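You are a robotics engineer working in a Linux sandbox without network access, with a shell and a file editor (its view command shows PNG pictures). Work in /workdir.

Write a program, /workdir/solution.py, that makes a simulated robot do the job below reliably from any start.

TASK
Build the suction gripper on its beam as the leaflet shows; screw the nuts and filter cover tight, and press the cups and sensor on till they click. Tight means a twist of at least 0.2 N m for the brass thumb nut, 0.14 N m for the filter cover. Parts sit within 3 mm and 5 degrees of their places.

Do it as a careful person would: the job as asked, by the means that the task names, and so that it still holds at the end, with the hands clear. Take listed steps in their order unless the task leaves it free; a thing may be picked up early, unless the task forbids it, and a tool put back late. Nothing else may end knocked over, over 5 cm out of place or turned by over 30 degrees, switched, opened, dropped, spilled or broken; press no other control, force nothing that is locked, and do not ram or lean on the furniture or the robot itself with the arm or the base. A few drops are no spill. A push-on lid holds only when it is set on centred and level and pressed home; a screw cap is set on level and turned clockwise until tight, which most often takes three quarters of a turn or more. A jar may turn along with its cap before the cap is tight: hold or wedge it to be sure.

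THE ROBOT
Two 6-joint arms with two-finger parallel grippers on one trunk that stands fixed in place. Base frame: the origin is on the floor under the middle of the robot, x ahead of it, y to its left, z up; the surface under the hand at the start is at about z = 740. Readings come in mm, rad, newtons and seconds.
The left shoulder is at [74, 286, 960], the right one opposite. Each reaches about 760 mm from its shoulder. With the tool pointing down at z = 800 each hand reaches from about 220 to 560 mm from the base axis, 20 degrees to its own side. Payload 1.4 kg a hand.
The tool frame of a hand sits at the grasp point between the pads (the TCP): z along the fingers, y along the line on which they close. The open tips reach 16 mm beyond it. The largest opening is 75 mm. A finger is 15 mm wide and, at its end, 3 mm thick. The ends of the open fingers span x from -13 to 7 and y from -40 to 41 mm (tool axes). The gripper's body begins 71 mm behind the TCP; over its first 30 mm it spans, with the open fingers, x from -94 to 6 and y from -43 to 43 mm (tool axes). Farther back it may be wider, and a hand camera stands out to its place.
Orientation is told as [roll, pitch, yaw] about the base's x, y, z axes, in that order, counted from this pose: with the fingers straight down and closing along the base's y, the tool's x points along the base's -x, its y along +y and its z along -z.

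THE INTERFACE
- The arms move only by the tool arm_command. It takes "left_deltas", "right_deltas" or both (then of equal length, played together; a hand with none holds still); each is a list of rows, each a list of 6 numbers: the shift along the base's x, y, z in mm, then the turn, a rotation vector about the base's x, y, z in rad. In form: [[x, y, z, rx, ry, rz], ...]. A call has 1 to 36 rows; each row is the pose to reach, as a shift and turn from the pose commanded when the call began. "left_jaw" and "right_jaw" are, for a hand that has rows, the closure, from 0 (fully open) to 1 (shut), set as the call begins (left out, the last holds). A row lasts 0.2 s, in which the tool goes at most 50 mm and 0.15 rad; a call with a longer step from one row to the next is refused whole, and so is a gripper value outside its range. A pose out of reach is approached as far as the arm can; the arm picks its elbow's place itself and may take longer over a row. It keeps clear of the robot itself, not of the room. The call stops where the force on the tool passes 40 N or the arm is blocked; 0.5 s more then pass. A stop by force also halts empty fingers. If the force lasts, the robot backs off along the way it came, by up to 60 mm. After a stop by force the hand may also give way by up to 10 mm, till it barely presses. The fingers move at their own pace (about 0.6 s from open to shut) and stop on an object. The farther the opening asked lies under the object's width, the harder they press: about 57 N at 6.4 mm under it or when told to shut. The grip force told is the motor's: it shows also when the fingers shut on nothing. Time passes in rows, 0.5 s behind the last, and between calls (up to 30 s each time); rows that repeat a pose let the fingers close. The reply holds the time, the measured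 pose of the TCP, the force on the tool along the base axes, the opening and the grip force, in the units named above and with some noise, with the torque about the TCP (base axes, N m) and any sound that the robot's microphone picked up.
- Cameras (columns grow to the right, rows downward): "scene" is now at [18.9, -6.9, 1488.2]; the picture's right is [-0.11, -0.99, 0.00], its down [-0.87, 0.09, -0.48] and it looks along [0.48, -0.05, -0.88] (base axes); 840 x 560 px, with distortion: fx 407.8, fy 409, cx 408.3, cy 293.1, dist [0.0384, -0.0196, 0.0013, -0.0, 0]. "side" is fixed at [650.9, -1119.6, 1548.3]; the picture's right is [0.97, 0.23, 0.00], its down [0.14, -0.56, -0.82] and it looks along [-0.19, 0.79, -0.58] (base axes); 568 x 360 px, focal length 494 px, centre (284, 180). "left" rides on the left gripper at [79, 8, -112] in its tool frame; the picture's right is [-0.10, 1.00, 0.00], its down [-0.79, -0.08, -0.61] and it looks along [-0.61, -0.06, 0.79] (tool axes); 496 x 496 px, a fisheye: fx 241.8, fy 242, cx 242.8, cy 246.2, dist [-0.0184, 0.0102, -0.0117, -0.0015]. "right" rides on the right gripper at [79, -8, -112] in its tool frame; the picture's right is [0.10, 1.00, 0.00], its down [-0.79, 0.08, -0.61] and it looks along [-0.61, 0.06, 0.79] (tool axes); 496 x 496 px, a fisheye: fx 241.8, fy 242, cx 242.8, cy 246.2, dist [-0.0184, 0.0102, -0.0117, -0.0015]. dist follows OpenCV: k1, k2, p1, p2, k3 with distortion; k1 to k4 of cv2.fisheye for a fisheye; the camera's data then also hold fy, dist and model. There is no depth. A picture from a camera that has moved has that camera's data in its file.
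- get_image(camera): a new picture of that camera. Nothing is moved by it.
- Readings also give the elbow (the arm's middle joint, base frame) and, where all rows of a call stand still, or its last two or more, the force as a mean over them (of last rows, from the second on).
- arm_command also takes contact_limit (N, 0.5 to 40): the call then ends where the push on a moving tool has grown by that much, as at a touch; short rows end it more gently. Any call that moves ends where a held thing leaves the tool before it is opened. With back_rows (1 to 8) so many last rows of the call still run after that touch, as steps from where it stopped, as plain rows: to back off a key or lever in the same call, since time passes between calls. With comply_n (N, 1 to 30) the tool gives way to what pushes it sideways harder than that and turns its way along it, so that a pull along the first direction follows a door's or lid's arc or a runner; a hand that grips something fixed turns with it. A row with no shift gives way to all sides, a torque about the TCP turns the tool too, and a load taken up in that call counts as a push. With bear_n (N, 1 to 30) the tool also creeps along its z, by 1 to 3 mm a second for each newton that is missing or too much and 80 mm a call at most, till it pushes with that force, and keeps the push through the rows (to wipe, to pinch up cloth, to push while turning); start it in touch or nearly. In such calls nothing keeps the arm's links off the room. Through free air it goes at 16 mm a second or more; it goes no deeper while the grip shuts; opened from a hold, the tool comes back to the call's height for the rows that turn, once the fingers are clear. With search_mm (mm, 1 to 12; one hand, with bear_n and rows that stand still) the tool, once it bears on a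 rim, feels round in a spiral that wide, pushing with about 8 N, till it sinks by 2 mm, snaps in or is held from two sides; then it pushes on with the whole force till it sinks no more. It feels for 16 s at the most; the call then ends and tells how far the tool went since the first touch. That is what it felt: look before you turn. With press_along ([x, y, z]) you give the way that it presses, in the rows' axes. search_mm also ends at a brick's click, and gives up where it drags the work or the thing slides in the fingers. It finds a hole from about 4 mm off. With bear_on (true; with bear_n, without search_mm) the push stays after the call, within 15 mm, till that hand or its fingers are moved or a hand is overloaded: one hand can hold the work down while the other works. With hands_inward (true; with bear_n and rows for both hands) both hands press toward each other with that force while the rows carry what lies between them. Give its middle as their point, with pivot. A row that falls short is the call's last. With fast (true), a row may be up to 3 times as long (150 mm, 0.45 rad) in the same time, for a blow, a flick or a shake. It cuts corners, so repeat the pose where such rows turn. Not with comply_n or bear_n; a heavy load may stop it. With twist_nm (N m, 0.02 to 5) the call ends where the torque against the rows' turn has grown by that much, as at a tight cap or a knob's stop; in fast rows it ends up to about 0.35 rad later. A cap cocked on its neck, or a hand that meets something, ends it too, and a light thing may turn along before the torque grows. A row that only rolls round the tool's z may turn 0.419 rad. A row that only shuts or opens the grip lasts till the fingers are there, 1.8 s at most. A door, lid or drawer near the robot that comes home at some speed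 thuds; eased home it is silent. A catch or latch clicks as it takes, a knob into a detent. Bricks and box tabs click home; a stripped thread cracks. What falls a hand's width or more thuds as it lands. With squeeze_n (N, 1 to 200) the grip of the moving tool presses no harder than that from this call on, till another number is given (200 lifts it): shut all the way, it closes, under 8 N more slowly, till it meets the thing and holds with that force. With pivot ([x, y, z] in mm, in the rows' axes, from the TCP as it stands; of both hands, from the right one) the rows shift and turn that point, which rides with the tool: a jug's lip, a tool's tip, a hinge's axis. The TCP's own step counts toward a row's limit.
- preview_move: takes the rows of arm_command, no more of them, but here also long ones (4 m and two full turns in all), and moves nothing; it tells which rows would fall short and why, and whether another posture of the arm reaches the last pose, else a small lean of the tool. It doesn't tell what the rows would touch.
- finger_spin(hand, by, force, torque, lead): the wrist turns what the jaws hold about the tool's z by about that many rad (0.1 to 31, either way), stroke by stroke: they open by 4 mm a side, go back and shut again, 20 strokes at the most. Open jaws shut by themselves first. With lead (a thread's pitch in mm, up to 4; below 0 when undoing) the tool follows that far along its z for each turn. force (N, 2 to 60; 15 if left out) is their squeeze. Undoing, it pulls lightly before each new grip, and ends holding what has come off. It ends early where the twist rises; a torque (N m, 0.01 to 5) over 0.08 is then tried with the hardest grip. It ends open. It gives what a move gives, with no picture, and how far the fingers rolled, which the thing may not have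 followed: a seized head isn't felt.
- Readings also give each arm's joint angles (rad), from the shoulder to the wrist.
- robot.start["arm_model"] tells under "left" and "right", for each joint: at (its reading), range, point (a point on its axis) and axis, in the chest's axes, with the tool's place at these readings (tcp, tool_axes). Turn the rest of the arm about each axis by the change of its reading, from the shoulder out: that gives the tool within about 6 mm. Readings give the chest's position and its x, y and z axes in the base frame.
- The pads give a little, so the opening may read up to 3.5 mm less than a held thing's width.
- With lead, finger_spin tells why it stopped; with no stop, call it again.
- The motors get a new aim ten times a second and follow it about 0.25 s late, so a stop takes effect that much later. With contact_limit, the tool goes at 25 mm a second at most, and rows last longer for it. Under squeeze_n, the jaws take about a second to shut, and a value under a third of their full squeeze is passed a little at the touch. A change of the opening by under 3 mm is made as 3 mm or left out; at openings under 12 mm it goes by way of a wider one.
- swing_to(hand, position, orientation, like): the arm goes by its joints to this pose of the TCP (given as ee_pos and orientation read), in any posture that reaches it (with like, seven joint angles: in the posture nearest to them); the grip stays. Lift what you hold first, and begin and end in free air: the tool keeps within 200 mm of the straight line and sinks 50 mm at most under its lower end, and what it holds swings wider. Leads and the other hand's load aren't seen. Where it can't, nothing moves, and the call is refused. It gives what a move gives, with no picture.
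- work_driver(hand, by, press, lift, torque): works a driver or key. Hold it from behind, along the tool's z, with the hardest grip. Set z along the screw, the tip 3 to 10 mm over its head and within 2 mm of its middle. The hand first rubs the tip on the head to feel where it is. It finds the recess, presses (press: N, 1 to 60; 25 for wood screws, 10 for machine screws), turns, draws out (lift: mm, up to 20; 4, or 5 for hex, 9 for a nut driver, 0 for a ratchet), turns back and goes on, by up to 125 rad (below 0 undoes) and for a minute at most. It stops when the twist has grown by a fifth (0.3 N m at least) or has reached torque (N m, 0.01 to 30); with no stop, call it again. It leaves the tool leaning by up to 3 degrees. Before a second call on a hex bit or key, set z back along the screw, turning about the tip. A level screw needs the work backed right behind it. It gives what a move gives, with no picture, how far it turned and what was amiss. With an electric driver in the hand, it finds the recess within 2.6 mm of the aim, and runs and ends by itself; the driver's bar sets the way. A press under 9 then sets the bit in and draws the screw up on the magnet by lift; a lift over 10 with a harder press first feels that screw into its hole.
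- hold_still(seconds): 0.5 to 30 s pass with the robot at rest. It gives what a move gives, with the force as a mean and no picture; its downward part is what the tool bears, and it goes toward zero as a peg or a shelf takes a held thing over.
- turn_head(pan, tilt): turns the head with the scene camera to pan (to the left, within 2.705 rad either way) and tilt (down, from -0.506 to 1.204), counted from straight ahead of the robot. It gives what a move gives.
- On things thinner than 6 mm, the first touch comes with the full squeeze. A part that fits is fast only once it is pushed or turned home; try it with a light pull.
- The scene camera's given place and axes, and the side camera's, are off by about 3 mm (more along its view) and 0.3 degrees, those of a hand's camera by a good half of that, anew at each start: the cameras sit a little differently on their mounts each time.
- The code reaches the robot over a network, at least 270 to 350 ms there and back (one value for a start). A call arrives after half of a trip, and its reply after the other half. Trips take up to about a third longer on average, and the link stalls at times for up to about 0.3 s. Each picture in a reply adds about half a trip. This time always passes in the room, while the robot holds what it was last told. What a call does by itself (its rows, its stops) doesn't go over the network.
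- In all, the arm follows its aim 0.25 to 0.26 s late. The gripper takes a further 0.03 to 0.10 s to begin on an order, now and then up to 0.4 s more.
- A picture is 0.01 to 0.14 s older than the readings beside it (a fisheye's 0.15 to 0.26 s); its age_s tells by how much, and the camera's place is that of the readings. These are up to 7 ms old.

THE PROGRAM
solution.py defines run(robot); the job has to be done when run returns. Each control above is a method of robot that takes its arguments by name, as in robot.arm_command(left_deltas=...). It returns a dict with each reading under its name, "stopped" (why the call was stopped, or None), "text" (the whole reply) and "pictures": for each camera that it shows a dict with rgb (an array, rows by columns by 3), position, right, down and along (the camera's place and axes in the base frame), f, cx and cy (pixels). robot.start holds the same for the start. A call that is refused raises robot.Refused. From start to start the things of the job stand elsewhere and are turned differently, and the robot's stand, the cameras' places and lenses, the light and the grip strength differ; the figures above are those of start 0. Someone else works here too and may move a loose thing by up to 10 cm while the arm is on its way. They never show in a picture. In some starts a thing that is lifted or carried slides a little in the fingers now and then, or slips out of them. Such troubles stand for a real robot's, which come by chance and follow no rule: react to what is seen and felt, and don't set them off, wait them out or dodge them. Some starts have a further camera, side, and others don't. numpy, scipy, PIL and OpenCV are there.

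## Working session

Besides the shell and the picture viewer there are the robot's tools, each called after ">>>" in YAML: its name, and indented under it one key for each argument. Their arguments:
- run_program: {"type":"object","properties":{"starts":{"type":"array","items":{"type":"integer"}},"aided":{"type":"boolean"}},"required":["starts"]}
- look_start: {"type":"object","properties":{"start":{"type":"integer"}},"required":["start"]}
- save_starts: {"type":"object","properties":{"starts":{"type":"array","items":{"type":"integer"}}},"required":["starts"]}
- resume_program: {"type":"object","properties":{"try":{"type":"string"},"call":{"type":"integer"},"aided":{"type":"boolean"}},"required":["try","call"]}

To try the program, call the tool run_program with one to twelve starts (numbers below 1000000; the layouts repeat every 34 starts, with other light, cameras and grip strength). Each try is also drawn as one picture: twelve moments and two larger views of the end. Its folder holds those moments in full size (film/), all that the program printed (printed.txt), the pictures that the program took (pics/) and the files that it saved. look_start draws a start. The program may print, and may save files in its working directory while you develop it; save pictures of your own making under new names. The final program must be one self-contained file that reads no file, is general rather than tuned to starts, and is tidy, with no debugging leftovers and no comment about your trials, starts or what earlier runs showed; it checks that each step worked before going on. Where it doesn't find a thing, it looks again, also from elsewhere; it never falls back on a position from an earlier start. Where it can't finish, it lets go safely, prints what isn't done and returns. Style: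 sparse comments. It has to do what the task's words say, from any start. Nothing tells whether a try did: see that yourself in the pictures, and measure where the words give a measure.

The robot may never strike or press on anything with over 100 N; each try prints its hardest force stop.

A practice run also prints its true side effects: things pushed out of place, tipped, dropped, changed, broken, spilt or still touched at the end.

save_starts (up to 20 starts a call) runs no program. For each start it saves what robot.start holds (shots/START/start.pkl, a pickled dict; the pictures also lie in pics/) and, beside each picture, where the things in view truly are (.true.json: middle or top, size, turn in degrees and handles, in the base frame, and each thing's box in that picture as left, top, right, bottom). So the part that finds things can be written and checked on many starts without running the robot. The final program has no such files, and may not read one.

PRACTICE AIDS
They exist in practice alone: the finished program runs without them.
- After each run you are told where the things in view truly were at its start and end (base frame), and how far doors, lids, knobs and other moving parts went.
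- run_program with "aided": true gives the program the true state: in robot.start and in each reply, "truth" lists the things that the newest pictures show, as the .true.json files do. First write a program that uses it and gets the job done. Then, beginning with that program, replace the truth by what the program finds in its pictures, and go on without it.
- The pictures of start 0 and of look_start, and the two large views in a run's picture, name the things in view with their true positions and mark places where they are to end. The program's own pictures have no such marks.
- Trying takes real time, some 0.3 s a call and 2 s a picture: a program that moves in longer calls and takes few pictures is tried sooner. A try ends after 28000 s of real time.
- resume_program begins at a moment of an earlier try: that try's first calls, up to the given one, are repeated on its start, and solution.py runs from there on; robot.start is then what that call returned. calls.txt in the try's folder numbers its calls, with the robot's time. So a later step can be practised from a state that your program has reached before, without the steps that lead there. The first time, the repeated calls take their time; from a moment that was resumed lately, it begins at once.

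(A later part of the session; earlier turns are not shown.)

```bash
cd /workdir; sed -n 441,885p src/60_job.py
```

```text
        part.doubt, part.inspected = 2.5, not part.upright

    def rake(self, move):
        """Pulls a far part nearer with the held cross arm, and sets that down again."""
        arm, part, way = move.hold.arm, move.raked, rz(move.end_heading)[:, 0]

        def over(height, ahead):
            return self.goal(move._replace(seat=astride(part, move.end_heading)), height, (ahead, 0))

        self.approach(arm, over(0, 0)[:3, 3], move.end_heading, move.end_lean)
        for beyond in (4, 7, 1, 5) if part.kind == "nut" else (1, 4, -2, 2):
            self.travel(arm, over(32, beyond))
            for height in (17, 12):
                self.refit(arm, self.sight(arm), part)
                arm.glide(over(height, beyond), speed=50)
            arm.settle(over(12, beyond), (1.2, 1.5, 2, 0.03), self.hold[:3, 3], 4)
            arm.glide(over(0, beyond), speed=30, free=False)
            arm.settle(over(0, beyond), (2, 2, 1.5, 0.03), self.hold[:3, 3], 1)
            note('rake', beyond, (self.foot - astride(part, move.end_heading).p) @ rz(move.end_heading), arm.force, true_of(part))
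            before, landed = part.T, self.foot[2] < astride(part, move.end_heading).p[2] + 2.2
            if landed:
                for ahead in np.linspace(beyond, (move.spot - part.centre[:2]) @ way[:2], 4)[1:]:
                    arm.glide(over(0, ahead), speed=35, free=False)
                part.T = shifted(part.T, (self.foot - part.centre) * [1, 1, 0] + 3 * way)
                note('raked', self.foot, part.centre, true_of(part))
            part.doubt, part.score, part.inspected = 4.0, 0.0, False
            self.rise(arm, 32)
            view = self.sight(arm)
            if landed and not self.world.absent(view, part, self.fit_loose(arm, view, part)):
                break
            part.T = before
        self.refit(arm, view, part)
        self.recover()

    def shove(self, move):
        """Pushes a part along with the shut fingers, after which it has to be found anew."""
        arm, part = move.arm, move.part
        clear, near = (shifted(move.start, -back * move.start[:3, 2]) for back in (60, 22))
        self.world.shoved.append((part.centre, unit(move.stroke)))
        arm.grip(0, 4, squeeze_n=10)
        self.travel(arm, clear)
        for target in (near, move.start):
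            self.look(arm)
            arm.glide(target, speed=40, free=target is near)
        arm.settle(move.start, (1.5, 1.5, 1.5, 0.03), PINCH, 3)
        note('shove from', deg(gap(move.start, arm.tool)), arm.force, true_of(part))
        self.world.loose.remove(part)
        self.last_seen = part.centre + move.stroke
        arm.glide(shifted(move.start, move.stroke), speed=25, free=False)
        note('shove to', deg(gap(shifted(move.start, move.stroke), arm.tool)), arm.force)
        arm.glide(move.start, clear, speed=50, free=False)

    def goal(self, move, height, offset=(0, 0)):
        """The tool's pose that has the held part over its seat, offset along and across the heading."""
        seat, grip = move.seat, inv(self.hold)
        if seat.kind in ROUND:
            S = pose(rz(move.end_heading - yaw_of(grip)), seat.p)
        else:
            ways = [seat.T @ pose(rz(turn)) for turn in (0, np.pi)]
            S = min(ways, key=lambda S: abs(wrap(yaw_of(S @ grip) - move.end_heading)))
        return shifted(S @ grip, rz(move.end_heading) @ [*offset, height])

    @property
    def foot(self):
        return apply(self.active.tool, self.hold[:3, 3])

    def standing(self, move):
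        """The held part's foot from its seat: along the heading, across it and up."""
        return (self.foot - move.seat.p) @ rz(move.end_heading)

    @staticmethod
    def check_lean(move, target, limit):
        """Gives up a hold that has slid far, or so that the arm would have to be stretched out."""
        slid = heading_and_lean(target)[1] - move.end_lean
        if abs(slid) > limit or (slid < -rad(2.5) and move.hold.arm.reading_for(target)[2] < 0.55):
            raise Moved(f"the {move.part.kind} has turned in the fingers")

    def tap(self, move, offset):
        """Lowers a cup on its pin by the shoulder alone. Returns None if it went on, else what the miss tells."""
        arm, top = move.hold.arm, FEEL["cup"].rise - 0.4
        slant = arm.slant(self.foot)
        for _ in range(4):
            hover = self.goal(move, top + 4, offset + 4 * slant)
            self.check_lean(move, hover, rad(11))
            if tilt_of(self.held.T) > rad(3.5):
                arm.glide(raised(hover, 2), speed=40)
            arm.settle(hover, (0.45, 0.18, 2.0, 0.035), self.hold[:3, 3], 4, slant)
            self.sight(arm, move.seat)
            *over, height = self.standing(move)
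            tried = over - slant * (height - top)
            if (abs(tried - offset) < (0.65, 0.27)).all():
                break
        note('hover', offset, tried, self.standing(move), np.degrees(self.held.T[:3, 2] @ rz(move.end_heading))[:2], true_of(self.held))
        heights, axis = [], self.held.T[:3, 2]
        for depth, limit in ((height - top + 5.5, 4.3), (5.0, 5.6)):
            arm.send(arm.dip_commands(self.foot, depth))
            self.sight(arm, move.seat)
            stand, ray = self.standing(move), (self.foot - (arm.tool @ arm.mount)[:3, 3]) @ rz(move.end_heading)
            level = stand[2] - stand[0] * ray[2] / ray[0]      # errors of range cancel in this
            tipped = (self.held.T[:3, 2] - axis) @ rz(move.end_heading)[:, 0]
            note('TAP', offset, tried, stand, level, np.degrees(self.held.T[:3, 2] @ rz(move.end_heading))[:2], true_of(self.held))
            if level < limit and (tilt_of(self.held.T) > rad(10) or self.held.score < 0.45):
                raise Moved("the cup has slid off its pin")
            if level < limit and norm(stand[:2]) < 3:
                return None
            heights.append(stand[2])
            if level > 6.8 and (stand[2] < top + 1.2 or abs(tipped) > rad(3)):
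                break
        side, error = -np.sign(tipped) * (abs(tipped) > rad(3)), top + 3 * abs(tipped) - stand[2]
        if -(4.2 if np.ptp(heights) < 1.2 else 2.5) < error < 2.5 and (level > 6.5 or abs(stand[0]) > 2) and side * error >= 0:
            self.touch(arm, error)
            tried = tried + (self.standing(move) - stand)[:2]
            note('touched', tried)
        self.lift_off(move)
        return tried, side

    def lift_off(self, move):
        arm = move.hold.arm
        for _ in range(3):
            short = FEEL[move.seat.kind].rise + 3 - self.standing(move)[2]
            if short > 1:
                arm.send(arm.dip_commands(self.foot, -short))
        arm.relax()

    def twirl(self, move, offset):
        """Works the held part onto its pin, drawing it across it. Returns None if it went on, else what the miss tells."""
        arm, kind, feel = move.hold.arm, move.seat.kind, FEEL[move.seat.kind]

        def sunk(height):
            self.sight(arm, move.seat)
            stand, tilt = self.standing(move), tilt_of(self.held.T)
            note('twirl', kind, stand, np.degrees(tilt), arm.force @ rz(move.end_heading), arm.opening, true_of(self.held))
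            return stand[2] < height and norm(stand[:2] / (6.0, 3.2)) < 1 and tilt < 0.12

        self.check_lean(move, self.goal(move, 0), rad(14))
        start = offset + [feel.draw / 2 + 0.5, 0]
        arm.glide(self.goal(move, feel.rise + 3.2, start), speed=40)
        for again in (True, False):
            arm.settle(self.goal(move, feel.rise + 1.8, start), (0.6, 0.35, 0.8, 0.02), self.hold[:3, 3], 5)
            if again:
                self.sight(arm)
        over = self.standing(move)
        note('hover', offset, over, np.degrees(self.held.T[:3, 2] @ rz(move.end_heading))[:2], true_of(self.held))
        arm.twirl(self.goal(move, feel.rise, start), self.foot, 2.3, feel.force, feel.angles, feel.draw)
        note('read', self.standing(move))
        if not sunk(feel.rise - feel.drop):
            tried = (over + self.standing(move))[:2] / 2
            self.rise(arm, max(feel.rise + 4 - self.standing(move)[2], 4))
            return (offset + tried) / 2, 0
        if kind in ("cross arm", "filter", "sensor"):
            self.lower(move)
            if not sunk(LOOSE_HEIGHT[kind] + 1):
                raise Trouble(f"the {kind} does not go down its pin")
        return None

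    def lower(self, move):
        """Pushes the held part down its pin, and works it to and fro where it catches."""
        arm, kind = move.hold.arm, move.seat.kind
        if kind == "cross arm":
            arm.push([self.goal(move, 9)], self.foot, 4)
        for sway, forces in ((0, (4, 7)), (3, (4, 7)), (5, (7, 12))):
            if sway:
                height, ways = self.standing(move)[2] + 1, np.array([(1, 0), (-1, 0), (0, 0), (0, 0.6), (0, -0.6), (0, 0)])
                arm.push([self.goal(move, height, sway * way) for way in ways], self.foot, 2)
            for force in forces:
                arm.push([self.goal(move, 0)], self.foot, force)
                note('push', sway, self.standing(move), arm.force @ rz(move.end_heading))
            if self.standing(move)[2] < LOOSE_HEIGHT[kind]:
                return

    def insert(self, move):
        """Feels the held part onto its pin and lets it go there."""
        arm, seat, kind = move.hold.arm, move.seat, move.seat.kind
        seat.T, snaps, clear = seat.home, arm.snaps, 29 if kind == "cover" else FEEL[kind].rise
        self.approach(arm, seat.p, move.end_heading, move.end_lean)
        self.travel(arm, self.goal(move, clear + 14))
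        self.check_base(self.sight(arm, seat), seat)
        if kind in ("cover", "cup"):
            arm.glide(self.goal(move, clear + 4.5, (0.8, 0)), speed=40)
            self.sight(arm, seat)
        if kind == "cover":
            arm.settle(self.goal(move, clear + 3), (0.8, 0.8, 1.5, 0.02), self.hold[:3, 3])
        bias = self.bias.setdefault((arm.name, kind), np.array([1.0 if kind == "sensor" else 0.2, 0]))
        offset = self.bias.get((arm.name, seat), bias)
        search = Search(offset, *CAPTURE.get(kind, ((2.0, 0.8), (2.0, 1.3))))
        for _ in range(14 if kind == "cup" else 10):
            missed = self.tap(move, offset) if kind == "cup" else self.twirl(move, offset)
            if missed is None:
                break
            search.miss(*missed)
            offset = search.aim()
            self.bias[arm.name, seat] = (bias + offset) / 2 + [0.3 * missed[1], 0]
        else:
            del self.bias[arm.name, seat]
            raise Trouble(f"the {kind} does not find its pin")
        bias += 0.3 * (offset - bias)
        clicked = kind == "sensor" and (arm.snaps > snaps or arm.snap_down(self.foot, rz(move.end_heading)[:, 0]))
        self.release(arm, self.handle.width + 12)
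        proud = {"nut": 6, "cover": 6, "cup": 1.5, "sensor": 1.5 * (not clicked)}.get(kind, 0)
        seat.T, seat.filled = raised(seat.home, proud), True
        self.rise(arm, 32)
        height = self.measure(arm, seat)
        if height is None or height > LOOSE_HEIGHT[kind] or tilt_of(seat.T) > (0.06 if kind == "cross arm" else 0.2):
            self.examine(seat)
        if clicked or kind in ("cross arm", "filter"):
            seat.T, seat.fast = seat.home, True

    def check_base(self, view, seat):
        """Makes sure that what a nut or the cover is to hold down is still there."""
        for base in self.world.fitted if seat.kind in TIGHT and view.score else ():
            if norm(base.p[:2] - seat.p[:2]) < 5 and not base.tries:
                fit = view.fit([base], self.world.around(base) + [self.held], [1, 1, 1, 0.01, 0.01, 0.03], (4, 3, 2))
                note('  base', base.kind, fit.score, int(fit.count), deg(fit.x))
                if fit.score < 0.2 and fit.count > 40:
                    base.fast, base.tries = False, 1
                    raise Moved(f"the {base.kind} is in doubt")

    def examine(self, seat):
        """Looks at a doubtful part from all sides, and counts it loose or lost unless it sits on its seat."""
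        views, others, tried = self.inspect(seat.p), self.world.around(seat), []
        for height in (0, 4, 8, FEEL[seat.kind].rise):
            part = Part(seat.kind, raised(seat.home, height))
            spread = [1.0, 1.0, 2.0, 0.05, 0.05, 1e-4 if seat.kind in ROUND else 0.04]
            locate(views, part, others, spread, (5, 3, 2))
            tried.append((locate(views, part, others, spread, (3, 2)), part))
        score, part = max(tried, key=lambda t: t[0])
        off = gap(seat.home, part.T)
        note('examine', seat.kind, score, deg(off))
        seated = off[2] < LOOSE_HEIGHT[seat.kind] and norm(off[:2]) < 2.5 and tilt_of(part.T) < 0.22
        if score > 0.35 and seated and seat.tries < 7:
            seat.T = part.T
            return
        seat.filled, seat.tries, seat.T, self.last_seen = False, 0, seat.home, seat.p
        if score > 0.35:
            part.inspected = True
            self.world.loose.append(part)
        else:
            self.look_closer(views)
        raise Trouble(f"the {seat.kind} does not sit on its seat")

    def confirm(self, seat):
        self.examine(seat)
        seat.T, seat.fast = seat.home, True

    def screw(self, seat):
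        handle = HANDLES[seat.kind][0]
        opening, home = handle.width + 13, seat.home[:3, 3]
        arm, lean, first, last = Planner(self.world, self.arms).sweep(seat, opening)
        sweep, middle, feed = first - last, (first + last) / 2, (1.0 if seat.kind == "nut" else 1.6) / (2 * np.pi)
        note('screw', seat.kind, arm.name, np.degrees([lean, first, last]))

        def at(heading):
            return grasp_pose(home + UP * (height + handle.point[2]), heading, lean)

        def turn(to, opening, wait, force=0.0, **options):
            heading = middle + wrap(yaw_of(arm.tool) - middle)
            reply = arm.stroke(at(heading), home, to - heading, opening, wait, force, **options)
            return reply["stopped"], wrap(yaw_of(arm.tool) - middle) + middle - heading

        def measured():
            arm.grip(opening, 3)
            found = self.measure(arm, seat)
            if found is None:
                self.rise(arm, 35)
                self.examine(seat)
            return np.clip(seat.p[2] - home[2], 0, 9)

        height, budget = np.clip(seat.p[2] - home[2], 0, 9), 12 * 2 * np.pi
        self.approach(arm, home, middle, lean)
        self.travel(arm, raised(at(first), 35), opening)
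        height = measured()
        arm.glide(at(first), speed=50)
        arm.settle(at(first), point=GRIP)
        unseen = 0.0
        while budget > 0:
            stopped, angle = turn(last, 0, 5, 3 * (height > 4.5), squeeze_n=20, twist_nm=0.15)
            note('stroke', np.degrees(angle), (apply(arm.tool, GRIP) - home) @ rz(middle), arm.force, arm.twist_about(home), arm.opening, height)
            budget, unseen, height = budget - sweep, unseen - angle, max(height + feed * angle, 0)
            if stopped or unseen > (2.5 if height > 4.5 else 7):
                arm.relax()
                height, unseen = measured(), 0.0
            if stopped and height > 2.5:
                turn(middle, opening, 1)
                turn(first, 0, 5, squeeze_n=20)
            elif stopped:
                turn(min(middle + rad(25), first), opening, 1)
                arm.settle(at(yaw_of(arm.tool)), (0.7, 0.7, 1, 0.03), GRIP)
                seat.fast = self.tighten(arm, home, 1.5 * TIGHT[seat.kind] + 0.13 + 0.15 * np.sin(abs(lean)))
                arm.relax()
                if seat.fast:
                    break
            turn(first, opening, 3)
        arm.grip(opening, 3)
        self.rise(arm, 32)
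        height = self.measure(arm, seat)
        seat.fast = seat.fast and height is not None and height < 2.5
        if not seat.fast:
            self.examine(seat)
            raise Trouble(f"the {seat.kind} is not tight")
        seat.T = seat.home

    @staticmethod
    def tighten(arm, centre, torque):
        """Turns in small steps with the hardest grip. Returns whether the torque was reached."""
        arm.grip(0, 6, squeeze_n=200)
        start, twists = arm.tool, [0]
        for angle in rad(np.arange(4, 49, 4)):
            reply = arm.send(arm.commands_for([turned(start, -angle, centre)])[0] * 4)
            twists.append(arm.twist_about(centre))
            note('  tighten', np.degrees([angle, yaw_of(arm.tool) - yaw_of(start)]), twists[-1], arm.force, arm.opening)
            if reply["stopped"] or np.mean(twists[-2:]) > torque or twists[-1] > torque + 0.1:
                return not reply["stopped"]
        return False

    def press(self, seat):
        """Presses a part home with the shut fingers."""
        top = seat.shape.hull[:, 2].max()
        arm, heading, lean = Planner(self.world, self.arms).stance(seat.home[:3, 3] + UP * top, seat)
        note('press', seat.kind, arm.name, np.degrees([heading, lean]))
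        ahead, seat.tries = (0.5, -1, 2, -2)[seat.tries % 4], seat.tries + 1

        def above(height):
            point = np.r_[seat.home[:2, 3], seat.p[2] + top + height] + rz(heading)[:, 0] * ahead
            return grasp_pose(point, heading, lean, TIP)

        if seat.tries > 1:
            self.approach(arm, seat.p, heading, lean)
        self.travel(arm, above(18))
        arm.grip(0, 4, squeeze_n=10)
        self.look(arm)
        arm.glide(above(3), speed=40)
        arm.settle(above(2), (0.8, 0.6, 1, 0.03), TIP)
        note('above', (apply(arm.tool, TIP) - seat.home[:3, 3]) @ rz(heading), seat.p[2] - seat.home[2, 3])
        arm.send(arm.dip_commands(apply(arm.tool, TIP), 6))
        note('touch', (apply(arm.tool, TIP) - seat.home[:3, 3]) @ rz(heading))
        outward = unit((seat.p - seat.parent.p) * [1, 1, 0]) if seat.kind == "cup" else rz(heading)[:, 0]
        seat.fast = arm.snap_down(apply(arm.tool, TIP), outward)
        self.rise(arm, 20)
        arm.grip(50, 3)
        seat.T = seat.home
        height = self.measure(arm, seat)
        note('pressed', seat.fast, height, true_of(seat))
        if not seat.fast or height is None:
            seat.fast = False
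            self.examine(seat)
            raise Trouble(f"the {seat.kind} did not click")
        seat.T = seat.home

    # ---- the whole

    def step(self, kind):
        """Does the next thing toward fitting all parts of a kind."""
        unfinished = [seat for seat in self.world.fitted if not seat.fast]
        if not unfinished:
            self.find_missing(kind)
        for part in self.world.loose:
            if not unfinished or part.centre[2] > TABLE + BEAM_TOP:
                move = Planner(self.world, self.arms).freeing(part)
                if move.part:
                    return self.carry_out(move)
        for seat in unfinished:
            return (self.screw if seat.kind in TIGHT else self.press if seat.kind in SNAPPING else self.confirm)(seat)
        parts = [part for part in self.world.loose if part.kind == kind]
        if not parts:
            raise Trouble(f"no {kind} was found")
        move = Planner(self.world, self.arms).next_move(kind)
        if move.part is None:
            self.lose(parts[0])
        return self.carry_out(move)

    def carry_out(self, move):
        note('=====', describe(move))
        if isinstance(move, Shove):
            return self.shove(move)
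        self.pick(move)
        return (self.rake if move.raked else self.insert if move.seat else self.put)(move)

    def recover(self):
        """Lifts the hand clear and sets down what it still holds."""
        arm = self.active
        arm.unsettle(0.08)
        if platform_gap(apply(arm.tool, hand_cloud(arm.name, round(arm.opening)))).min() < 12:
            arm.send([arm.reading_for(shifted(arm.tool, [15, 0, 25]))] * 4)
        arm.relax()
        height = np.clip(900 - arm.tool[2, 3], 2, 30)
        try:
            self.rise(arm, height)
        except Trouble:
            self.last_seen, self.held = arm.tool[:3, 3], None
            arm.grip(min(arm.opening + 12, 75))
            self.rise(arm, height)
        if self.held:
            self.sight(arm)
            move = Planner(self.world, self.arms).unloading(arm, self.held, self.handle)
            if move.part is None:
                raise Trouble(f"no place for the {self.held.kind}")
            note('===== unload', describe(move))
            self.put(move)

    def build(self):
        self.begin()
        steps, setbacks, shaken = Counter(), Counter(), False
        while shaken or not all(seat.fast for seat in self.world.seats):
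            kind = next((seat.kind for seat in self.world.seats if not seat.fast), "sensor")
            steps[kind], self.attempt = steps[kind] + 1, None
            checkpoint(self, shaken)
            if steps[kind] > 70 + 14 * NEEDED[kind] or setbacks[kind] > 22 + 3 * NEEDED[kind]:
                raise Trouble(f"the {kind} takes too many tries")
            try:
                if shaken:
                    self.recover()
                else:
                    self.step(kind)
                shaken = False
            except Exception as trouble:
                note('TROUBLE', repr(trouble), '' if isinstance(trouble, Trouble) else 'CRASH ' + traceback.format_exc())
                setbacks[kind], shaken = setbacks[kind] + 1, True
                if self.attempt and not isinstance(trouble, Moved):
                    self.attempt[0].failures.append(self.attempt[1])

    def withdraw(self):
        """Lets go of anything held, low over the table, and takes the hands away."""
        for _ in range(3):
            try:
                if self.held:
                    self.recover()
                for arm in list(self.unparked):
                    self.park(arm)
                return
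            except Exception:
                continue


def run(robot):
    robot = tap(robot)
    job = Job(robot)
    job = restored(job)
    try:
        job.build()
    except Exception as trouble:
        note('STOP', traceback.format_exc())
        print("Stopped:", trouble)
    job.withdraw()
    left = [seat.kind for seat in job.world.seats if not seat.fast] if job.world else list(NEEDED)
    print("Not done: " + ", ".join(left) if left else "The suction gripper is built.")
```

```bash
cd /workdir; cat src/40_world.py; cat src/20_models.py
```

```text
# ---------------------------------------------------------------- the table

CELL = 2.5
GRID = np.stack(np.meshgrid(np.arange(100, 1020, CELL), np.arange(-620, 620, CELL), indexing="ij"), -1)
REACH = np.array([norm(GRID - shoulder(hand)[:2], axis=-1) for hand in SIDE])
OTHER, WOOD, GREY, GOLD, RED, BLUE = range(6)
KINDS_BY_TINT = {BLUE: ["cross arm"], GOLD: ["nut", "sensor"], RED: ["cup"], GREY: ["cover", "filter"]}
TILTS = {"nut": (45, 90, 135), "cup": (80,), "filter": (90,), "cover": (90,)}
SLIDES = (0, -12, 12, -24, 24, -36, 36)     # a cross arm's picture fits nearly as well when slid along its length


def cells(X):
    ij = np.clip(np.round((X[..., :2] - GRID[0, 0]) / CELL).astype(int), 0, np.array(GRID.shape[:2]) - 1)
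    return ij[..., 0], ij[..., 1]


def platform_gap(X):
    return np.hypot(np.maximum(X[..., 0] - PLATFORM[0], 0), np.maximum(X[..., 2] - PLATFORM[1], 0))


def disc(radius):
    n = int(radius / CELL + 0.5)
    return (np.hypot(*np.mgrid[-n:n + 1, -n:n + 1]) * CELL <= radius + 0.5).astype(np.uint8)


def tint_of(colour):
    r, g, b = np.moveaxis(colour, -1, 0)
    rules = [(r > 1.6 * g + 4, RED), (b > 1.5 * r + 6, BLUE), ((g > 1.6 * b + 4) & (r > g), GOLD),
             (b > 0.84 * r, GREY), (g > 70, WOOD)]
    return np.select(*zip(*rules), OTHER).astype(np.uint8)


class Level:
    """What some views show at each cell of a level, apart from the bodies already known."""

    def __init__(self, views, height, area, known, top):
        self.views, self.area = views, area
        self.points = np.c_[GRID[area], np.full(area.sum(), TABLE + height)]
        self.tints, self.greens, self.weights = [], [], []
        for view in views:
            uv = np.zeros(GRID.shape)
            uv[area] = view.project(self.points)
            colour = sample(view.image, uv)[area]
            self.tints.append(tint_of(colour))
            self.greens.append(colour[:, 1].copy())
            D = self.points - view.eye
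            far, ground = norm(D, axis=1), self.points - D * (height - 1) / D[:, 2:]
            self.weights.append(view.shows(self.points) * np.minimum(280 / far, 1.4)**3 * (far < 560) * top[cells(ground)])
        self.doubt = 0.02 + 0.12 * sum(self.weights)
        self.explain(known)

    def explain(self, bodies):
        for view, tints, greens, weights in zip(self.views, self.tints, self.greens, self.weights):
            k = np.flatnonzero(weights)
            D = self.points[k] - view.eye
            depth, colour, who = cast(bodies, view.eye, unit(D))
            k, far, depth, colour = (a[who != -1] for a in (k, norm(D, axis=1), depth, colour))
            alike = (tints[k] != GREY) | ((greens[k] > 0.58 * colour[:, 1]) & (greens[k] < 1.25 * colour[:, 1]))
            weights[k[(depth < far) | ((tint_of(colour) == tints[k]) & alike)]] = 0

    def share(self, tint):
        votes = np.zeros(self.area.shape, np.float32)
        votes[self.area] = sum(w * (t == tint) for t, w in zip(self.tints, self.weights)) / (sum(self.weights) + self.doubt)
        return votes


def find_rectangle(votes, width, length, yaws, rim=8):
    """The rectangle that stands out best from its rim: how well, and its pose on the table."""
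    n = int((np.hypot(width, length) / 2 + rim) / CELL) + 1
    spots, best = np.moveaxis(np.mgrid[-n:n + 1, -n:n + 1], 0, -1) * CELL, (-1, None)
    for yaw in yaws:
        out = (abs(spots @ rz(yaw)[:2, :2]) - [width / 2, length / 2]).max(-1)
        inner = np.clip(0.5 - out / CELL, 0, 1)
        ring = np.clip(0.5 - (out - rim) / CELL, 0, 1) - inner
        merit = cv2.filter2D(votes, -1, inner / inner.sum() - 0.7 * ring / ring.sum(), borderType=cv2.BORDER_CONSTANT)
        ij = np.unravel_index(merit.argmax(), merit.shape)
        if merit[ij] > best[0]:
            best = merit[ij], pose(rz(yaw), (*GRID[ij], TABLE))
    return best


def draw(heights, body):
    """Raises a height map to the top of each of the body's solids."""
    for solid in body.shape.solids:
        X = apply(body.T, solid.hull)
        lo, hi = cells(X.min(0) - CELL), cells(X.max(0) + CELL)
        patch = heights[lo[0]:hi[0] + 1, lo[1]:hi[1] + 1]
        outline = cv2.convexHull(np.round((X[:, :2] - GRID[lo])[:, ::-1] / CELL * 16).astype(np.int32))
        inside = cv2.fillConvexPoly(np.zeros(patch.shape, np.uint8), outline, 1, shift=4) > 0
        patch[inside] = np.maximum(patch[inside], X[:, 2].max())


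class World:
    def __init__(self, beam):
        self.beam, self.seats = beam, seats_on(beam)
        self.plates, self.leaflet, self.loose = [], [], []
        self.blobs, self.vacated, self.shoved = [], [], []
        self.top, self.wall = np.ones(GRID.shape[:2], bool), np.inf

    @property
    def fitted(self):
        return [seat for seat in self.seats if seat.filled]

    @property
    def bars(self):
        return [seat for seat in self.fitted if seat.kind == "cross arm"]

    @property
    def marks(self):
        """The things whose places are known best."""
        return [self.beam] + [seat for seat in self.seats if seat.fast and seat.kind in ("cross arm", "nut")]

    def bodies(self, *without):
        return [b for b in [self.beam] + self.plates + self.leaflet + self.loose + self.fitted if b not in without]

    def around(self, body, reach=150):
        return [b for b in self.bodies(body) if norm(b.centre - body.centre) < b.shape.radius + body.shape.radius + reach]

    def missing(self, kind):
        return max(NEEDED[kind] - sum(p.kind == kind for p in self.loose + self.fitted), 0)

    def ground(self):
        """Heights of the table, the robot's own platform and the leaflet."""
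        heights = np.where(GRID[..., 0] < PLATFORM[0], PLATFORM[1], TABLE).astype(np.float32)
        heights[GRID[..., 0] < 108] = 1000
        for body in self.leaflet:
            foot = (GRID - body.p[:2]) @ rz(yaw_of(body.T))[:2, :2]
            under = (foot[..., 0] > -3) & (abs(foot[..., 1]) < body.shape.hull[:, 1].max() + 3)
            heights[under] += np.minimum((foot[under, 0] + 3) * np.tan(LEAFLET_SLOPE), 270)
        return heights

    def map_table(self, views):
        """Finds the table's top, the leaflet and the plates."""
        everywhere = np.ones(GRID.shape[:2], bool)
        level = Level(views, 1, everywhere, [self.beam], everywhere)
        wood, grey = level.share(WOOD), level.share(GREY)
        _, labels, stats, _ = cv2.connectedComponentsWithStats(cv2.erode((wood > 0.5).astype(np.uint8), disc(4)))
        outline = cv2.findNonZero((labels == 1 + stats[1:, cv2.CC_STAT_AREA].argmax()).astype(np.uint8))
        self.wall = GRID[0, outline[..., 0].max(), 1] + 2 * CELL
        outline = np.round(cv2.boxPoints(cv2.minAreaRect(outline))).astype(np.int32)
        self.top = cv2.dilate(cv2.fillConvexPoly(np.zeros(wood.shape, np.uint8), outline, 1), disc(4)) > 0
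        foot = np.minimum(np.roll(grey, -2, 0), np.roll(wood, 3, 0)) * (abs(GRID[..., 0] - self.beam.p[0] - 150) < 120)
        merit, T = find_rectangle(foot, 8, 420, rad(np.arange(-20, 20.1, 0.5)))
        note('leaflet',merit,T[:3,3])
        self.leaflet = [Body(LEAFLET, T @ pose(ry(-LEAFLET_SLOPE), (-4, 0, 0)))] if merit > 0.25 else []
        votes, self.plates = Level(views, PLATE_TOP, self.top, [self.beam] + self.leaflet, self.top).share(GREY), []
        for shape in PLATES:
            merit, T = find_rectangle(votes, *np.ptp(shape.hull, axis=0)[:2], rad(np.arange(0, 180, 3)))
            if merit > 0.5:
                plate = Body(shape, T)
                locate(self.best_views(views, plate.centre, 4), plate, self.bodies(), [2, 2, 0.01, 1e-4, 1e-4, 0.03], (4, 3, 2))
                self.plates.append(plate)
                footprint = np.zeros_like(votes)
                draw(footprint, plate)
                votes[footprint > 0] = 0

    def best_views(self, views, point, count):
        """The nearest views with a free sight of the point, from different sides."""
        ring = point + corners((-12, 12), (-12, 12), (0, 8))
        known, ranked, chosen = self.bodies(), [], []
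        for view in views:
            far = norm(ring - view.eye, axis=1)
            clear = view.shows(ring) & (cast(known, view.eye, unit(ring - view.eye))[0] > far - 10)
            if clear.mean() > 0.6:
                ranked.append((clear.mean()**2 / far.mean(), view))
        while ranked and len(chosen) < count:
            ranked.sort(key=lambda r: r[0])
            chosen.append(ranked.pop()[1])
            way = unit(chosen[-1].eye - point)
            ranked = [(w * min(1, 0.55 + 0.6 * norm(unit(v.eye - point) - way)), v) for w, v in ranked]
        return chosen

    def resting(self, kind, R, xy, floor=0):
        """A part turned by R with its middle over xy: on the table or a plate, or on a higher floor."""
        shape = SHAPES[kind]
        on_plate = any(p.shape.distance(apply(inv(p.T), [[*xy, TABLE + 4]]))[0] < 0 for p in self.plates)
        z = TABLE + (floor or PLATE_TOP * on_plate) - (shape.hull @ R[2]).min()
        return Part(kind, pose(R, (*(xy - R[:2] @ shape.centre), z)))

    def guesses(self, kind, xy, yaw, usual, floor):
        """Ways in which a part may rest, each with the spread of its fit."""
        flat, turning, free = [5, 5, 0.01, 1e-4, 1e-4, 1e-4], [5, 5, 0.01, 1e-4, 1e-4, 0.2], [5, 5, 2, 0.15, 0.15, 0.25]
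        ways = [rz(a) for a in np.arange(12) * np.pi / 6]
        if kind == "cross arm" and usual:
            return [(self.resting(kind, rz(yaw), xy + slide * rz(yaw)[:2, 1], floor), turning) for slide in SLIDES]
        if kind == "cross arm":
            turns = [(rz(yaw) @ ry(rad(a)), free) for a in (90, -90, 110, -110)]
        elif kind == "sensor":
            faces = (ry(np.pi / 2), np.eye(3), rx(np.pi)) if usual else (rx(np.pi / 2),)
            turns = [(R @ face, turning) for face in faces for R in ways[:6 if abs(face[2, 2]) > 0.5 else 12]]
        elif usual:
            turns = [(np.eye(3), flat)] + [(rx(np.pi), flat)] * (kind in ("nut", "cup"))
        else:
            turns = [(R @ ry(rad(a)), free) for a in TILTS[kind] for R in ways] + [(rx(np.pi), flat)] * (kind == "cover")
        return [(self.resting(kind, R, xy, floor), spread) for R, spread in turns]

    def identify(self, views, kinds, xy, yaw, floor):
        """The kind and pose that best explain the edges round a spot: score and part."""
        views = self.best_views(views, np.r_[xy, TABLE + floor + 12], 3)
        others = [b for b in self.bodies() if norm(b.centre[:2] - xy) < b.shape.radius + 150]
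        best = (0.0, None)
        for usual in (True, False):
            for kind in kinds if best[0] < 0.7 else ():
                tried = [(locate(views[:1], part, others, spread, (6, 4, 3, 2)), part, spread)
                         for part, spread in self.guesses(kind, xy, yaw, usual, floor)]
                for _, part, spread in sorted(tried, key=lambda t: -t[0])[:6]:
                    locate(views[::-1], part, others, spread, (4, 3, 2))
                    score = locate(views, part, others, np.minimum(spread, [1, 1, 1, 0.05, 0.05, 0.05]), (3, 2))
                    score -= 0.1 * (not usual or part.T[2, 2] < -0.9) + 0.06 * max(abs(self.support_gap(part, others)) - 1.5, 0)
                    best = max(best, (score, part), key=lambda b: b[0])
        if best[1] and best[1].kind == "sensor" and sum(seam(view, best[1]) for view in views) < -0.03:
            best[1].T = best[1].flipped.T
        return best

    @staticmethod
    def support_gap(part, others):
        """How far a part floats over what is under and round it; below 0 where it overlaps."""
        X = apply(part.T, np.vstack([part.shape.hull, part.shape.centre]))
        return min([X[:, 2].min() - TABLE] + [b.shape.distance(apply(inv(b.T), X)).min() for b in others])

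    def search(self, views):
        """Adds the parts that the views show and that are not yet known, on the table and on the work."""
        (taken, work), self.blobs = np.zeros((2, *self.top.shape), np.float32), []
        for body in self.leaflet:
            draw(taken, body)
        draw(work, self.beam)
        top = cv2.erode(self.top.astype(np.uint8), disc(3)) > 0
        area = top & (cv2.dilate(taken, disc(6)) == 0) & (work == 0) & (REACH.min(0) < 740)
        for body in self.bars:
            draw(work, body)
        found = self.search_level(Level(views, 12, area, self.bodies(), top), KINDS_BY_TINT)
        if self.missing("filter") or self.missing("cover"):
            found += self.search_level(Level(views, 22, area, self.bodies(), top), [GREY])
        for floor in (BEAM_TOP, BEAM_TOP - BAR_FOOT + BAR_TOP) if self.bars else ():
            area = cv2.dilate((abs(work - TABLE - floor) < 1).astype(np.uint8), disc(8)) > 0
            tints = [tint for tint in (GOLD, RED) if any(map(self.missing, KINDS_BY_TINT[tint]))]
            found += self.search_level(Level(views, floor + 9, area, self.bodies(), top), tints, floor) if tints else []
        return found

    def search_level(self, level, tints, floor=0):
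        taken, spot, found = np.zeros(GRID.shape[:2], np.float32), disc(7), []
        for part in self.loose:
            draw(taken, part)
        for tint in tints:
            kinds, untried = KINDS_BY_TINT[tint], (cv2.dilate(taken, disc(4)) == 0).astype(np.float32)
            for _ in range(NEEDED[kinds[0]] + (9 if tint == GREY else 5)):
                votes = level.share(tint) * untried
                dense = cv2.filter2D(votes, -1, spot / spot.sum())
                if dense.max() < (0.4 if tint == GREY else 0.5) or (tint == GREY and not any(map(self.missing, kinds))):
                    break
                if tint == BLUE:
                    merit, T = find_rectangle(votes, 22, 140, rad(np.arange(0, 180, 6)))
                    xy, yaw = T[:2, 3], yaw_of(T)
                    if merit < 0.3:
                        break
                else:
                    xy, yaw = GRID[np.unravel_index(dense.argmax(), dense.shape)], 0.0
                    for _ in range(4):
                        w = (votes > 0.6 * dense.max()) * (norm(GRID - xy, axis=-1) < 24) + 1e-12
                        xy = np.tensordot(w, GRID, 2) / w.sum()
                score, part = self.identify(level.views, kinds, xy, yaw, floor)
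                note('  blob', kinds, floor, xy, float(dense.max()), score, part and (part.kind, part.centre.round(1), round(np.degrees(tilt_of(part.T)))))
                untried[norm(GRID - xy, axis=-1) < 20] = 0
                if part and score + 0.4 * dense.max() > (0.62 if self.missing(part.kind) and not floor else 0.75):
                    part.score = score
                    self.loose.append(part)
                    found.append(part)
                    level.explain([part])
                else:
                    self.blobs.append((score + 0.4 * dense.max(), kinds, xy))
        return found

    def suspects(self):
        """Spots of the right colour for a missing part at which the last search made out nothing."""
        blobs = sorted(self.blobs, key=lambda blob: -blob[0])
        return [xy for merit, kinds, xy in blobs if merit > 0.33 and any(map(self.missing, kinds))]

    def absent(self, view, part, fit):
        """Whether a view shows plainly that the part is not where it was."""
        if fit.count < 15 or fit.score > 0.4:
            return False
        points = apply(fit.D @ part.T, part.shape.centre + 0.6 * (part.shape.edges(UP)[0] - part.shape.centre))
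        points = points[view.shows(points)]
        _, colour, who = cast([part.moved(fit.D)] + self.around(part), view.eye, unit(points - view.eye))
        if (who == 0).sum() < 20:
            return False
        seen = sample(view.image, view.project(points[who == 0])[None])[0]
        glare = seen[:, 1] > 1.2 * COLOUR["table"][1]
        agree = np.mean(glare | (tint_of(seen) == tint_of(colour[who == 0])))
        note('   absent?', part.kind, part.centre, fit.score, fit.count, agree)
        return agree < (0.7 if fit.score < 0.08 else 0.5)

    def recheck(self, view, point, without):
        """Forgets the parts near a point that have been moved, and returns them."""
        near = [p for p in self.loose if p is not without and norm(p.centre - point) < 130 + p.shape.radius
                and not any(norm(p.centre - place) < 6 for place in self.vacated)]
        spread = [2.5, 2.5, 1.0, 1e-4, 1e-4, 0.03]
        gone = [p for p in near if self.absent(view, p, view.fit([p], self.around(p), spread, (5, 3, 2), p.centre))]
        self.loose = [p for p in self.loose if p not in gone]
        self.vacated += [p.centre for p in gone]
        return gone


# ---------------------------------------------------------------- the things

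BEAM_TOP = 44.0
STUDS = (-138.7, -46.2, 46.2, 138.7)
STUD_TOP = 68.5
FILTER_Y, FILTER_SEAT, FILTER_PIN, COVER_SEAT = -198.2, 54.8, 69.2, 48.5
SENSOR_Y, SENSOR_PIN = 198.0, 53.5
BAR_FOOT, BAR_TOP = 9.4, 21.4
NIPPLE_Y, NIPPLE_FOOT, NIPPLE_TOP = 56.15, 38.5, 46.7
PLATE_TOP, LEAFLET_SLOPE = 8.0, rad(60)


def lathe(paint, profile, xy=(0, 0)):
    return [Cone(paint, xy, z0, z1, r0, r1) for (z0, r0), (z1, r1) in zip(profile, profile[1:]) if z1 > z0]


def spot(paint, z, r, xy=(0, 0)):
    return Cone(paint, xy, z - 0.05, z + 0.05, r)


def beam_shape():
    solids = [Box("alu", (-15, 15), (-220, 220), (14.4, BEAM_TOP)), Box("jig", (-26, 26), (-236.2, 236.2), (0, 5.5))]
    for s in (-1, 1):
        solids.append(Box("jig", (-19.9, 19.9), (s * 220.5, s * 232.2), (5.5, 24)))
        solids += [Box("jig", (u * 15.5, u * 25.1), (s * 80.2, s * 104.5), (5.5, 28)) for u in (-1, 1)]
        solids.append(Cone("steel", (0, SENSOR_Y + 10 * s), BEAM_TOP, SENSOR_PIN, 2.5))
    solids += [Cone("steel", (0, y), BEAM_TOP, STUD_TOP, 3) for y in STUDS] + [Box("steel", (15, 28), (-16, 16), (23, 35))]
    solids += lathe("black", [(BEAM_TOP, 14.3), (COVER_SEAT, 14.3), (COVER_SEAT, 11.1), (FILTER_SEAT, 11.1)], (0, FILTER_Y))
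    return Shape(solids + [Cone("brass", (0, FILTER_Y), FILTER_SEAT, FILTER_PIN, 3.25)])


def cross_arm_shape():
    solids = [Box("blue", (-10.9, 10.9), (-69.7, 69.7), (10.3, 21.7)), spot("black", 21.7, 3.1)]
    for s in (-1, 1):
        xy = (0, s * NIPPLE_Y)
        solids += [Box("blue", (-10.8, 10.8), (s * 15.7, s * 20.6), (0, 10.3)), Cone("steel", xy, 21.7, 24.8, 6.9),
                   Cone("steel", xy, 24.8, NIPPLE_FOOT, 5.3), Cone("brass", xy, NIPPLE_FOOT, NIPPLE_TOP, 2.85)]
    return Shape(solids)


def plate_shape(width, length, xs, ys):
    slab = Box("plate", (-width / 2, width / 2), (-length / 2, length / 2), (0, PLATE_TOP))
    return Shape([slab] + [Cone("steel", xy, PLATE_TOP, 17, 2.2) for xy in itertools.product(xs, ys)])


BEAM = beam_shape()
PIN = Shape(lathe("brass", [(0, 2.85), (6.6, 2.85), (8.2, 1.3)]))
PLATES = [plate_shape(86, 180, (-23, 23), (-69, -23, 23, 69)), plate_shape(95, 95, (-28, 28), (-28, 28)),
          plate_shape(56, 110, [0], (-31, 31))]
LEAFLET = Shape([Box("paper", (0, 300), (-211, 211), (-2, 0))])
BELLOWS = lathe("red", [(0, 7.2), (8.2, 7.2), (12.65, 10.8), (16.4, 7.45), (23, 11.4)])
SHAPES = {
    "cross arm": cross_arm_shape(),
    "nut": Shape(lathe("brass", [(0, 6.5), (5.8, 6.5), (5.8, 12.6), (13.9, 12.6)])
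                 + [spot("black", z, 3.1) for z in (0, 13.9)]),
    "cup": Shape(BELLOWS + [spot("mouth", 0, 3.2)]),
    "filter": Shape(lathe("white", [(0, 8.0), (22, 8.0)]) + [spot("jig", z, 3.85) for z in (0, 22)]),
    "cover": Shape(lathe("cover", [(0, 15.75), (12.75, 15.75), (12.75, 14.8), (33.4, 14.8), (35.45, 12.85)])),
    "sensor": Shape([Box("yellow", (-9, 9), (-16.9, 16.9), (0, 29.8))]
                    + [spot("lens", 30.0, 4.6, (0, y)) for y in (-7.3, 7.3)]
                    + [spot("bore", 0.0, 2.6, (0, y)) for y in (-10, 10)]),
}
IN_HAND = {**SHAPES, "cup": Shape(BELLOWS + [spot("mouth", 23, 10.6)])}    # the fingers shade a cup's mouth
NEEDED = {"cross arm": 4, "nut": 4, "cup": 8, "filter": 1, "cover": 1, "sensor": 1}
ROUND = ("nut", "cup", "filter", "cover")


class Part(Body):
    def __init__(self, kind, T):
        super().__init__(SHAPES[kind], T)
        self.kind, self.doubt, self.score, self.inspected = kind, 1.2, 1.0, False

    @property
    def flipped(self):
        return Part(self.kind, self.T @ twist(np.r_[0, 0, 0, np.pi, 0, 0], self.shape.centre))

    @property
    def upright(self):
        return tilt_of(self.T) < 0.2


def seam(view, sensor):
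    """How plainly a view shows the seam of the sensor's case near its foot; below 0 where it is near the other end."""
    eye, heights = apply(inv(sensor.T), view.eye), np.arange(6.9, 23, 0.5)
    across = np.linspace(-0.8, 0.8, 24)
    face = ([9 * np.sign(eye[0])], 16.9 * across) if abs(eye[0]) > 0.7 * abs(eye[1]) else (9 * across, [16.9 * np.sign(eye[1])])
    X = apply(sensor.T, corners(*face, heights)).reshape(len(across), -1, 3)
    X = X[view.shows(X).all(1)]
    if len(X) < 8:
        return 0.0
    shade = np.log(sample(view.image, view.project(X))[..., :2].sum(-1) + 1).mean(0)
    dips = (shade[:-8] + shade[8:]) / 2 - shade[4:-4]
    return dips[:8].max() - dips[-8:].max()


class Seat(Part):
    """The place of a part on the beam or on a cross arm; once filled, that part."""

    def __init__(self, kind, parent, p, R=None):
        self.parent, self.local = parent, pose(R, p)
        self.filled, self.fast, self.tries = False, False, 0
        super().__init__(kind, self.home)

    @property
    def home(self):
        return self.parent.T @ self.local


def seats_on(beam):
    foot = BEAM_TOP - BAR_FOOT
    bars = [Seat("cross arm", beam, (0, y, foot), rz(np.pi / 2)) for y in STUDS]
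    return (bars + [Seat("nut", beam, (0, y, foot + BAR_TOP)) for y in STUDS]
            + [Seat("cup", bar, (0, y, NIPPLE_FOOT)) for y in (-NIPPLE_Y, NIPPLE_Y) for bar in bars]
            + [Seat("filter", beam, (0, FILTER_Y, FILTER_SEAT)), Seat("cover", beam, (0, FILTER_Y, COVER_SEAT)),
               Seat("sensor", beam, (0, SENSOR_Y, BEAM_TOP))])
```

```bash
cd /workdir; cat tmp/cr.py; python3 tmp/cr.py "050_*" | cut -c1-260 | head -60
```

```text
import glob,sys,pickle,collections,numpy as np
for d in sorted(glob.glob(f'/workdir/runs/{sys.argv[1]}')):
    f=open(d+'/calls.pkl','rb');n=-1;out=collections.defaultdict(list);prev={};seq=None
    while True:
        try: name,kw,r=pickle.load(f)
        except Exception: break
        n+=1
        for h in('left','right'):
            j=kw.get(h+'_jaw')
            if j is not None and abs(75*(1-j)-20.5)<0.01: out[h].append('%.1f'%r[h+'_opening']+('' if prev[h]>38 else '(%.0f)'%prev[h]))
            if j is not None and abs(75*(1-j)-19.5)<0.01: out[h].append('!%.1f'%r[h+'_opening'])
            if h+'_opening' in r: prev[h]=r[h+'_opening']
    print(d.split('/')[-1])
    for h in out: print('  ',h,*out[h])
050_start41
   right 20.5 20.5 18.8(38) 19.0(36) 19.0(38) 19.0(34) 18.8(38) 18.8(37) 18.8(35) !18.2 20.7(38) 21.5(38) 20.9(36) 20.9(38) 20.9(34) 20.9(38) 20.9(37) 20.9(35) !18.2 20.7(38) 19.0 20.1(38) 20.5 20.5
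   left 20.5 20.5(20) 20.7 18.8(38) 21.7(36) 20.7(38) 20.1(38) 20.5 20.1 20.3(37)
050_start42
   left 21.6 20.6(36) 18.8(38) 18.8(19) 19.2(36) 20.4(38) 18.8 19.0(38) 20.4 20.4(20) 20.4 20.6(38)
   right 20.6 19.2 20.4(37) 20.8(38) 21.0(36) 21.0(38) 21.6(34) 20.8(38) 20.6
050_start43
   right 20.1 20.1(20) 20.5 20.9(20) 19.4(37) 20.5 19.0 20.1(37) 20.5 19.0 19.0(38) 18.6 20.9(36) 20.1
   left 20.1 20.5(37) 20.5 20.5 20.1
050_start46
   right 20.3 20.3 20.3(20) 20.5 18.9 19.1(37) 20.2(38) 20.2(20) 20.3 20.7
   left 20.5 20.5(37) 20.5 20.3
050_start48
   right 20.4 19.0 18.9(37) 18.9 18.7(35) 20.8 20.4 20.4(20) 20.7 19.0 20.4(38) 20.4(20) 19.1 20.4 20.7
   left 19.1(38) 20.4(35) 20.4(20) 18.7(38) 20.5(36) 20.4 19.0 20.4(38) 20.4(20) 20.6 20.6(21) 19.8(38) 19.8(20) 19.2 20.5(37) 20.5(20) 20.8 19.1(37) 20.4
050_start50
   left 20.5 20.1 20.5 20.7(38) 21.7 20.7(37) 20.9 20.9(37) 20.9 20.9(35) 20.9 20.9(38) 20.9(36) !18.2 20.3 20.7 21.1 21.1(37) 21.1 21.1(35) 21.1 21.1(38) 21.1(36) !18.1 21.7 20.7(37) 20.9 20.9(37) 20.9 20.9(35) 20.9 21.1(38) 21.1(36) !18.1 20.3 20.3 20.9 20.3
   right 20.3(38) 20.1 19.2 20.3(36) 18.6(38) 20.1(36) 20.9(38) 20.9(36) 20.9(38) 20.9(34) 20.9(38) 20.9(37) 20.9(35) !18.2
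050_start55
   right 20.8 19.1(37) 20.5 20.5 20.5(38) 20.5 20.5(20)
   left 19.1 20.5(37) 20.5 20.5 20.5 20.5(20)
050_start59
   right 20.4 20.4(20) 20.2 19.1 20.4(36) 20.4(20) 19.5 20.8(36) 20.8 21.0(35) 21.6 20.8(38) 21.6 20.8(38) 20.4 19.1 20.4(38) 20.4 20.4
   left 18.7 21.0(38) 21.0 21.0(36) 21.0 21.0 21.0(37) !18.1 20.6 18.9 20.4(36) 20.4(20)
050_start62
   right 20.4 19.0 19.0(19) 20.4(37) 21.6(38) 20.8(36) 21.6(38) 20.6(34) 20.4 18.8(38) 18.8(36) 21.6(38) 20.6(34) 20.6 20.4
   left 19.2(38) 20.4(36) 20.4(20) 20.4
050_start63
   right 20.2 20.6 20.6(21) 20.2 20.2(20) 20.4 20.6 20.6 20.7 20.6 21.1 21.4(37) 20.7 19.0 20.2 20.2(20) 20.2 20.2(20)
   left 19.4 20.6(37) 19.2(38) 20.4(36) 20.4(20) 20.6
050_start65
   right 20.4 20.4 20.4 20.4 18.8 19.0(38) 20.4 20.6 20.4 20.6
   left 20.6(37) 20.4 20.4(20)
050_start66
   left 20.5
```

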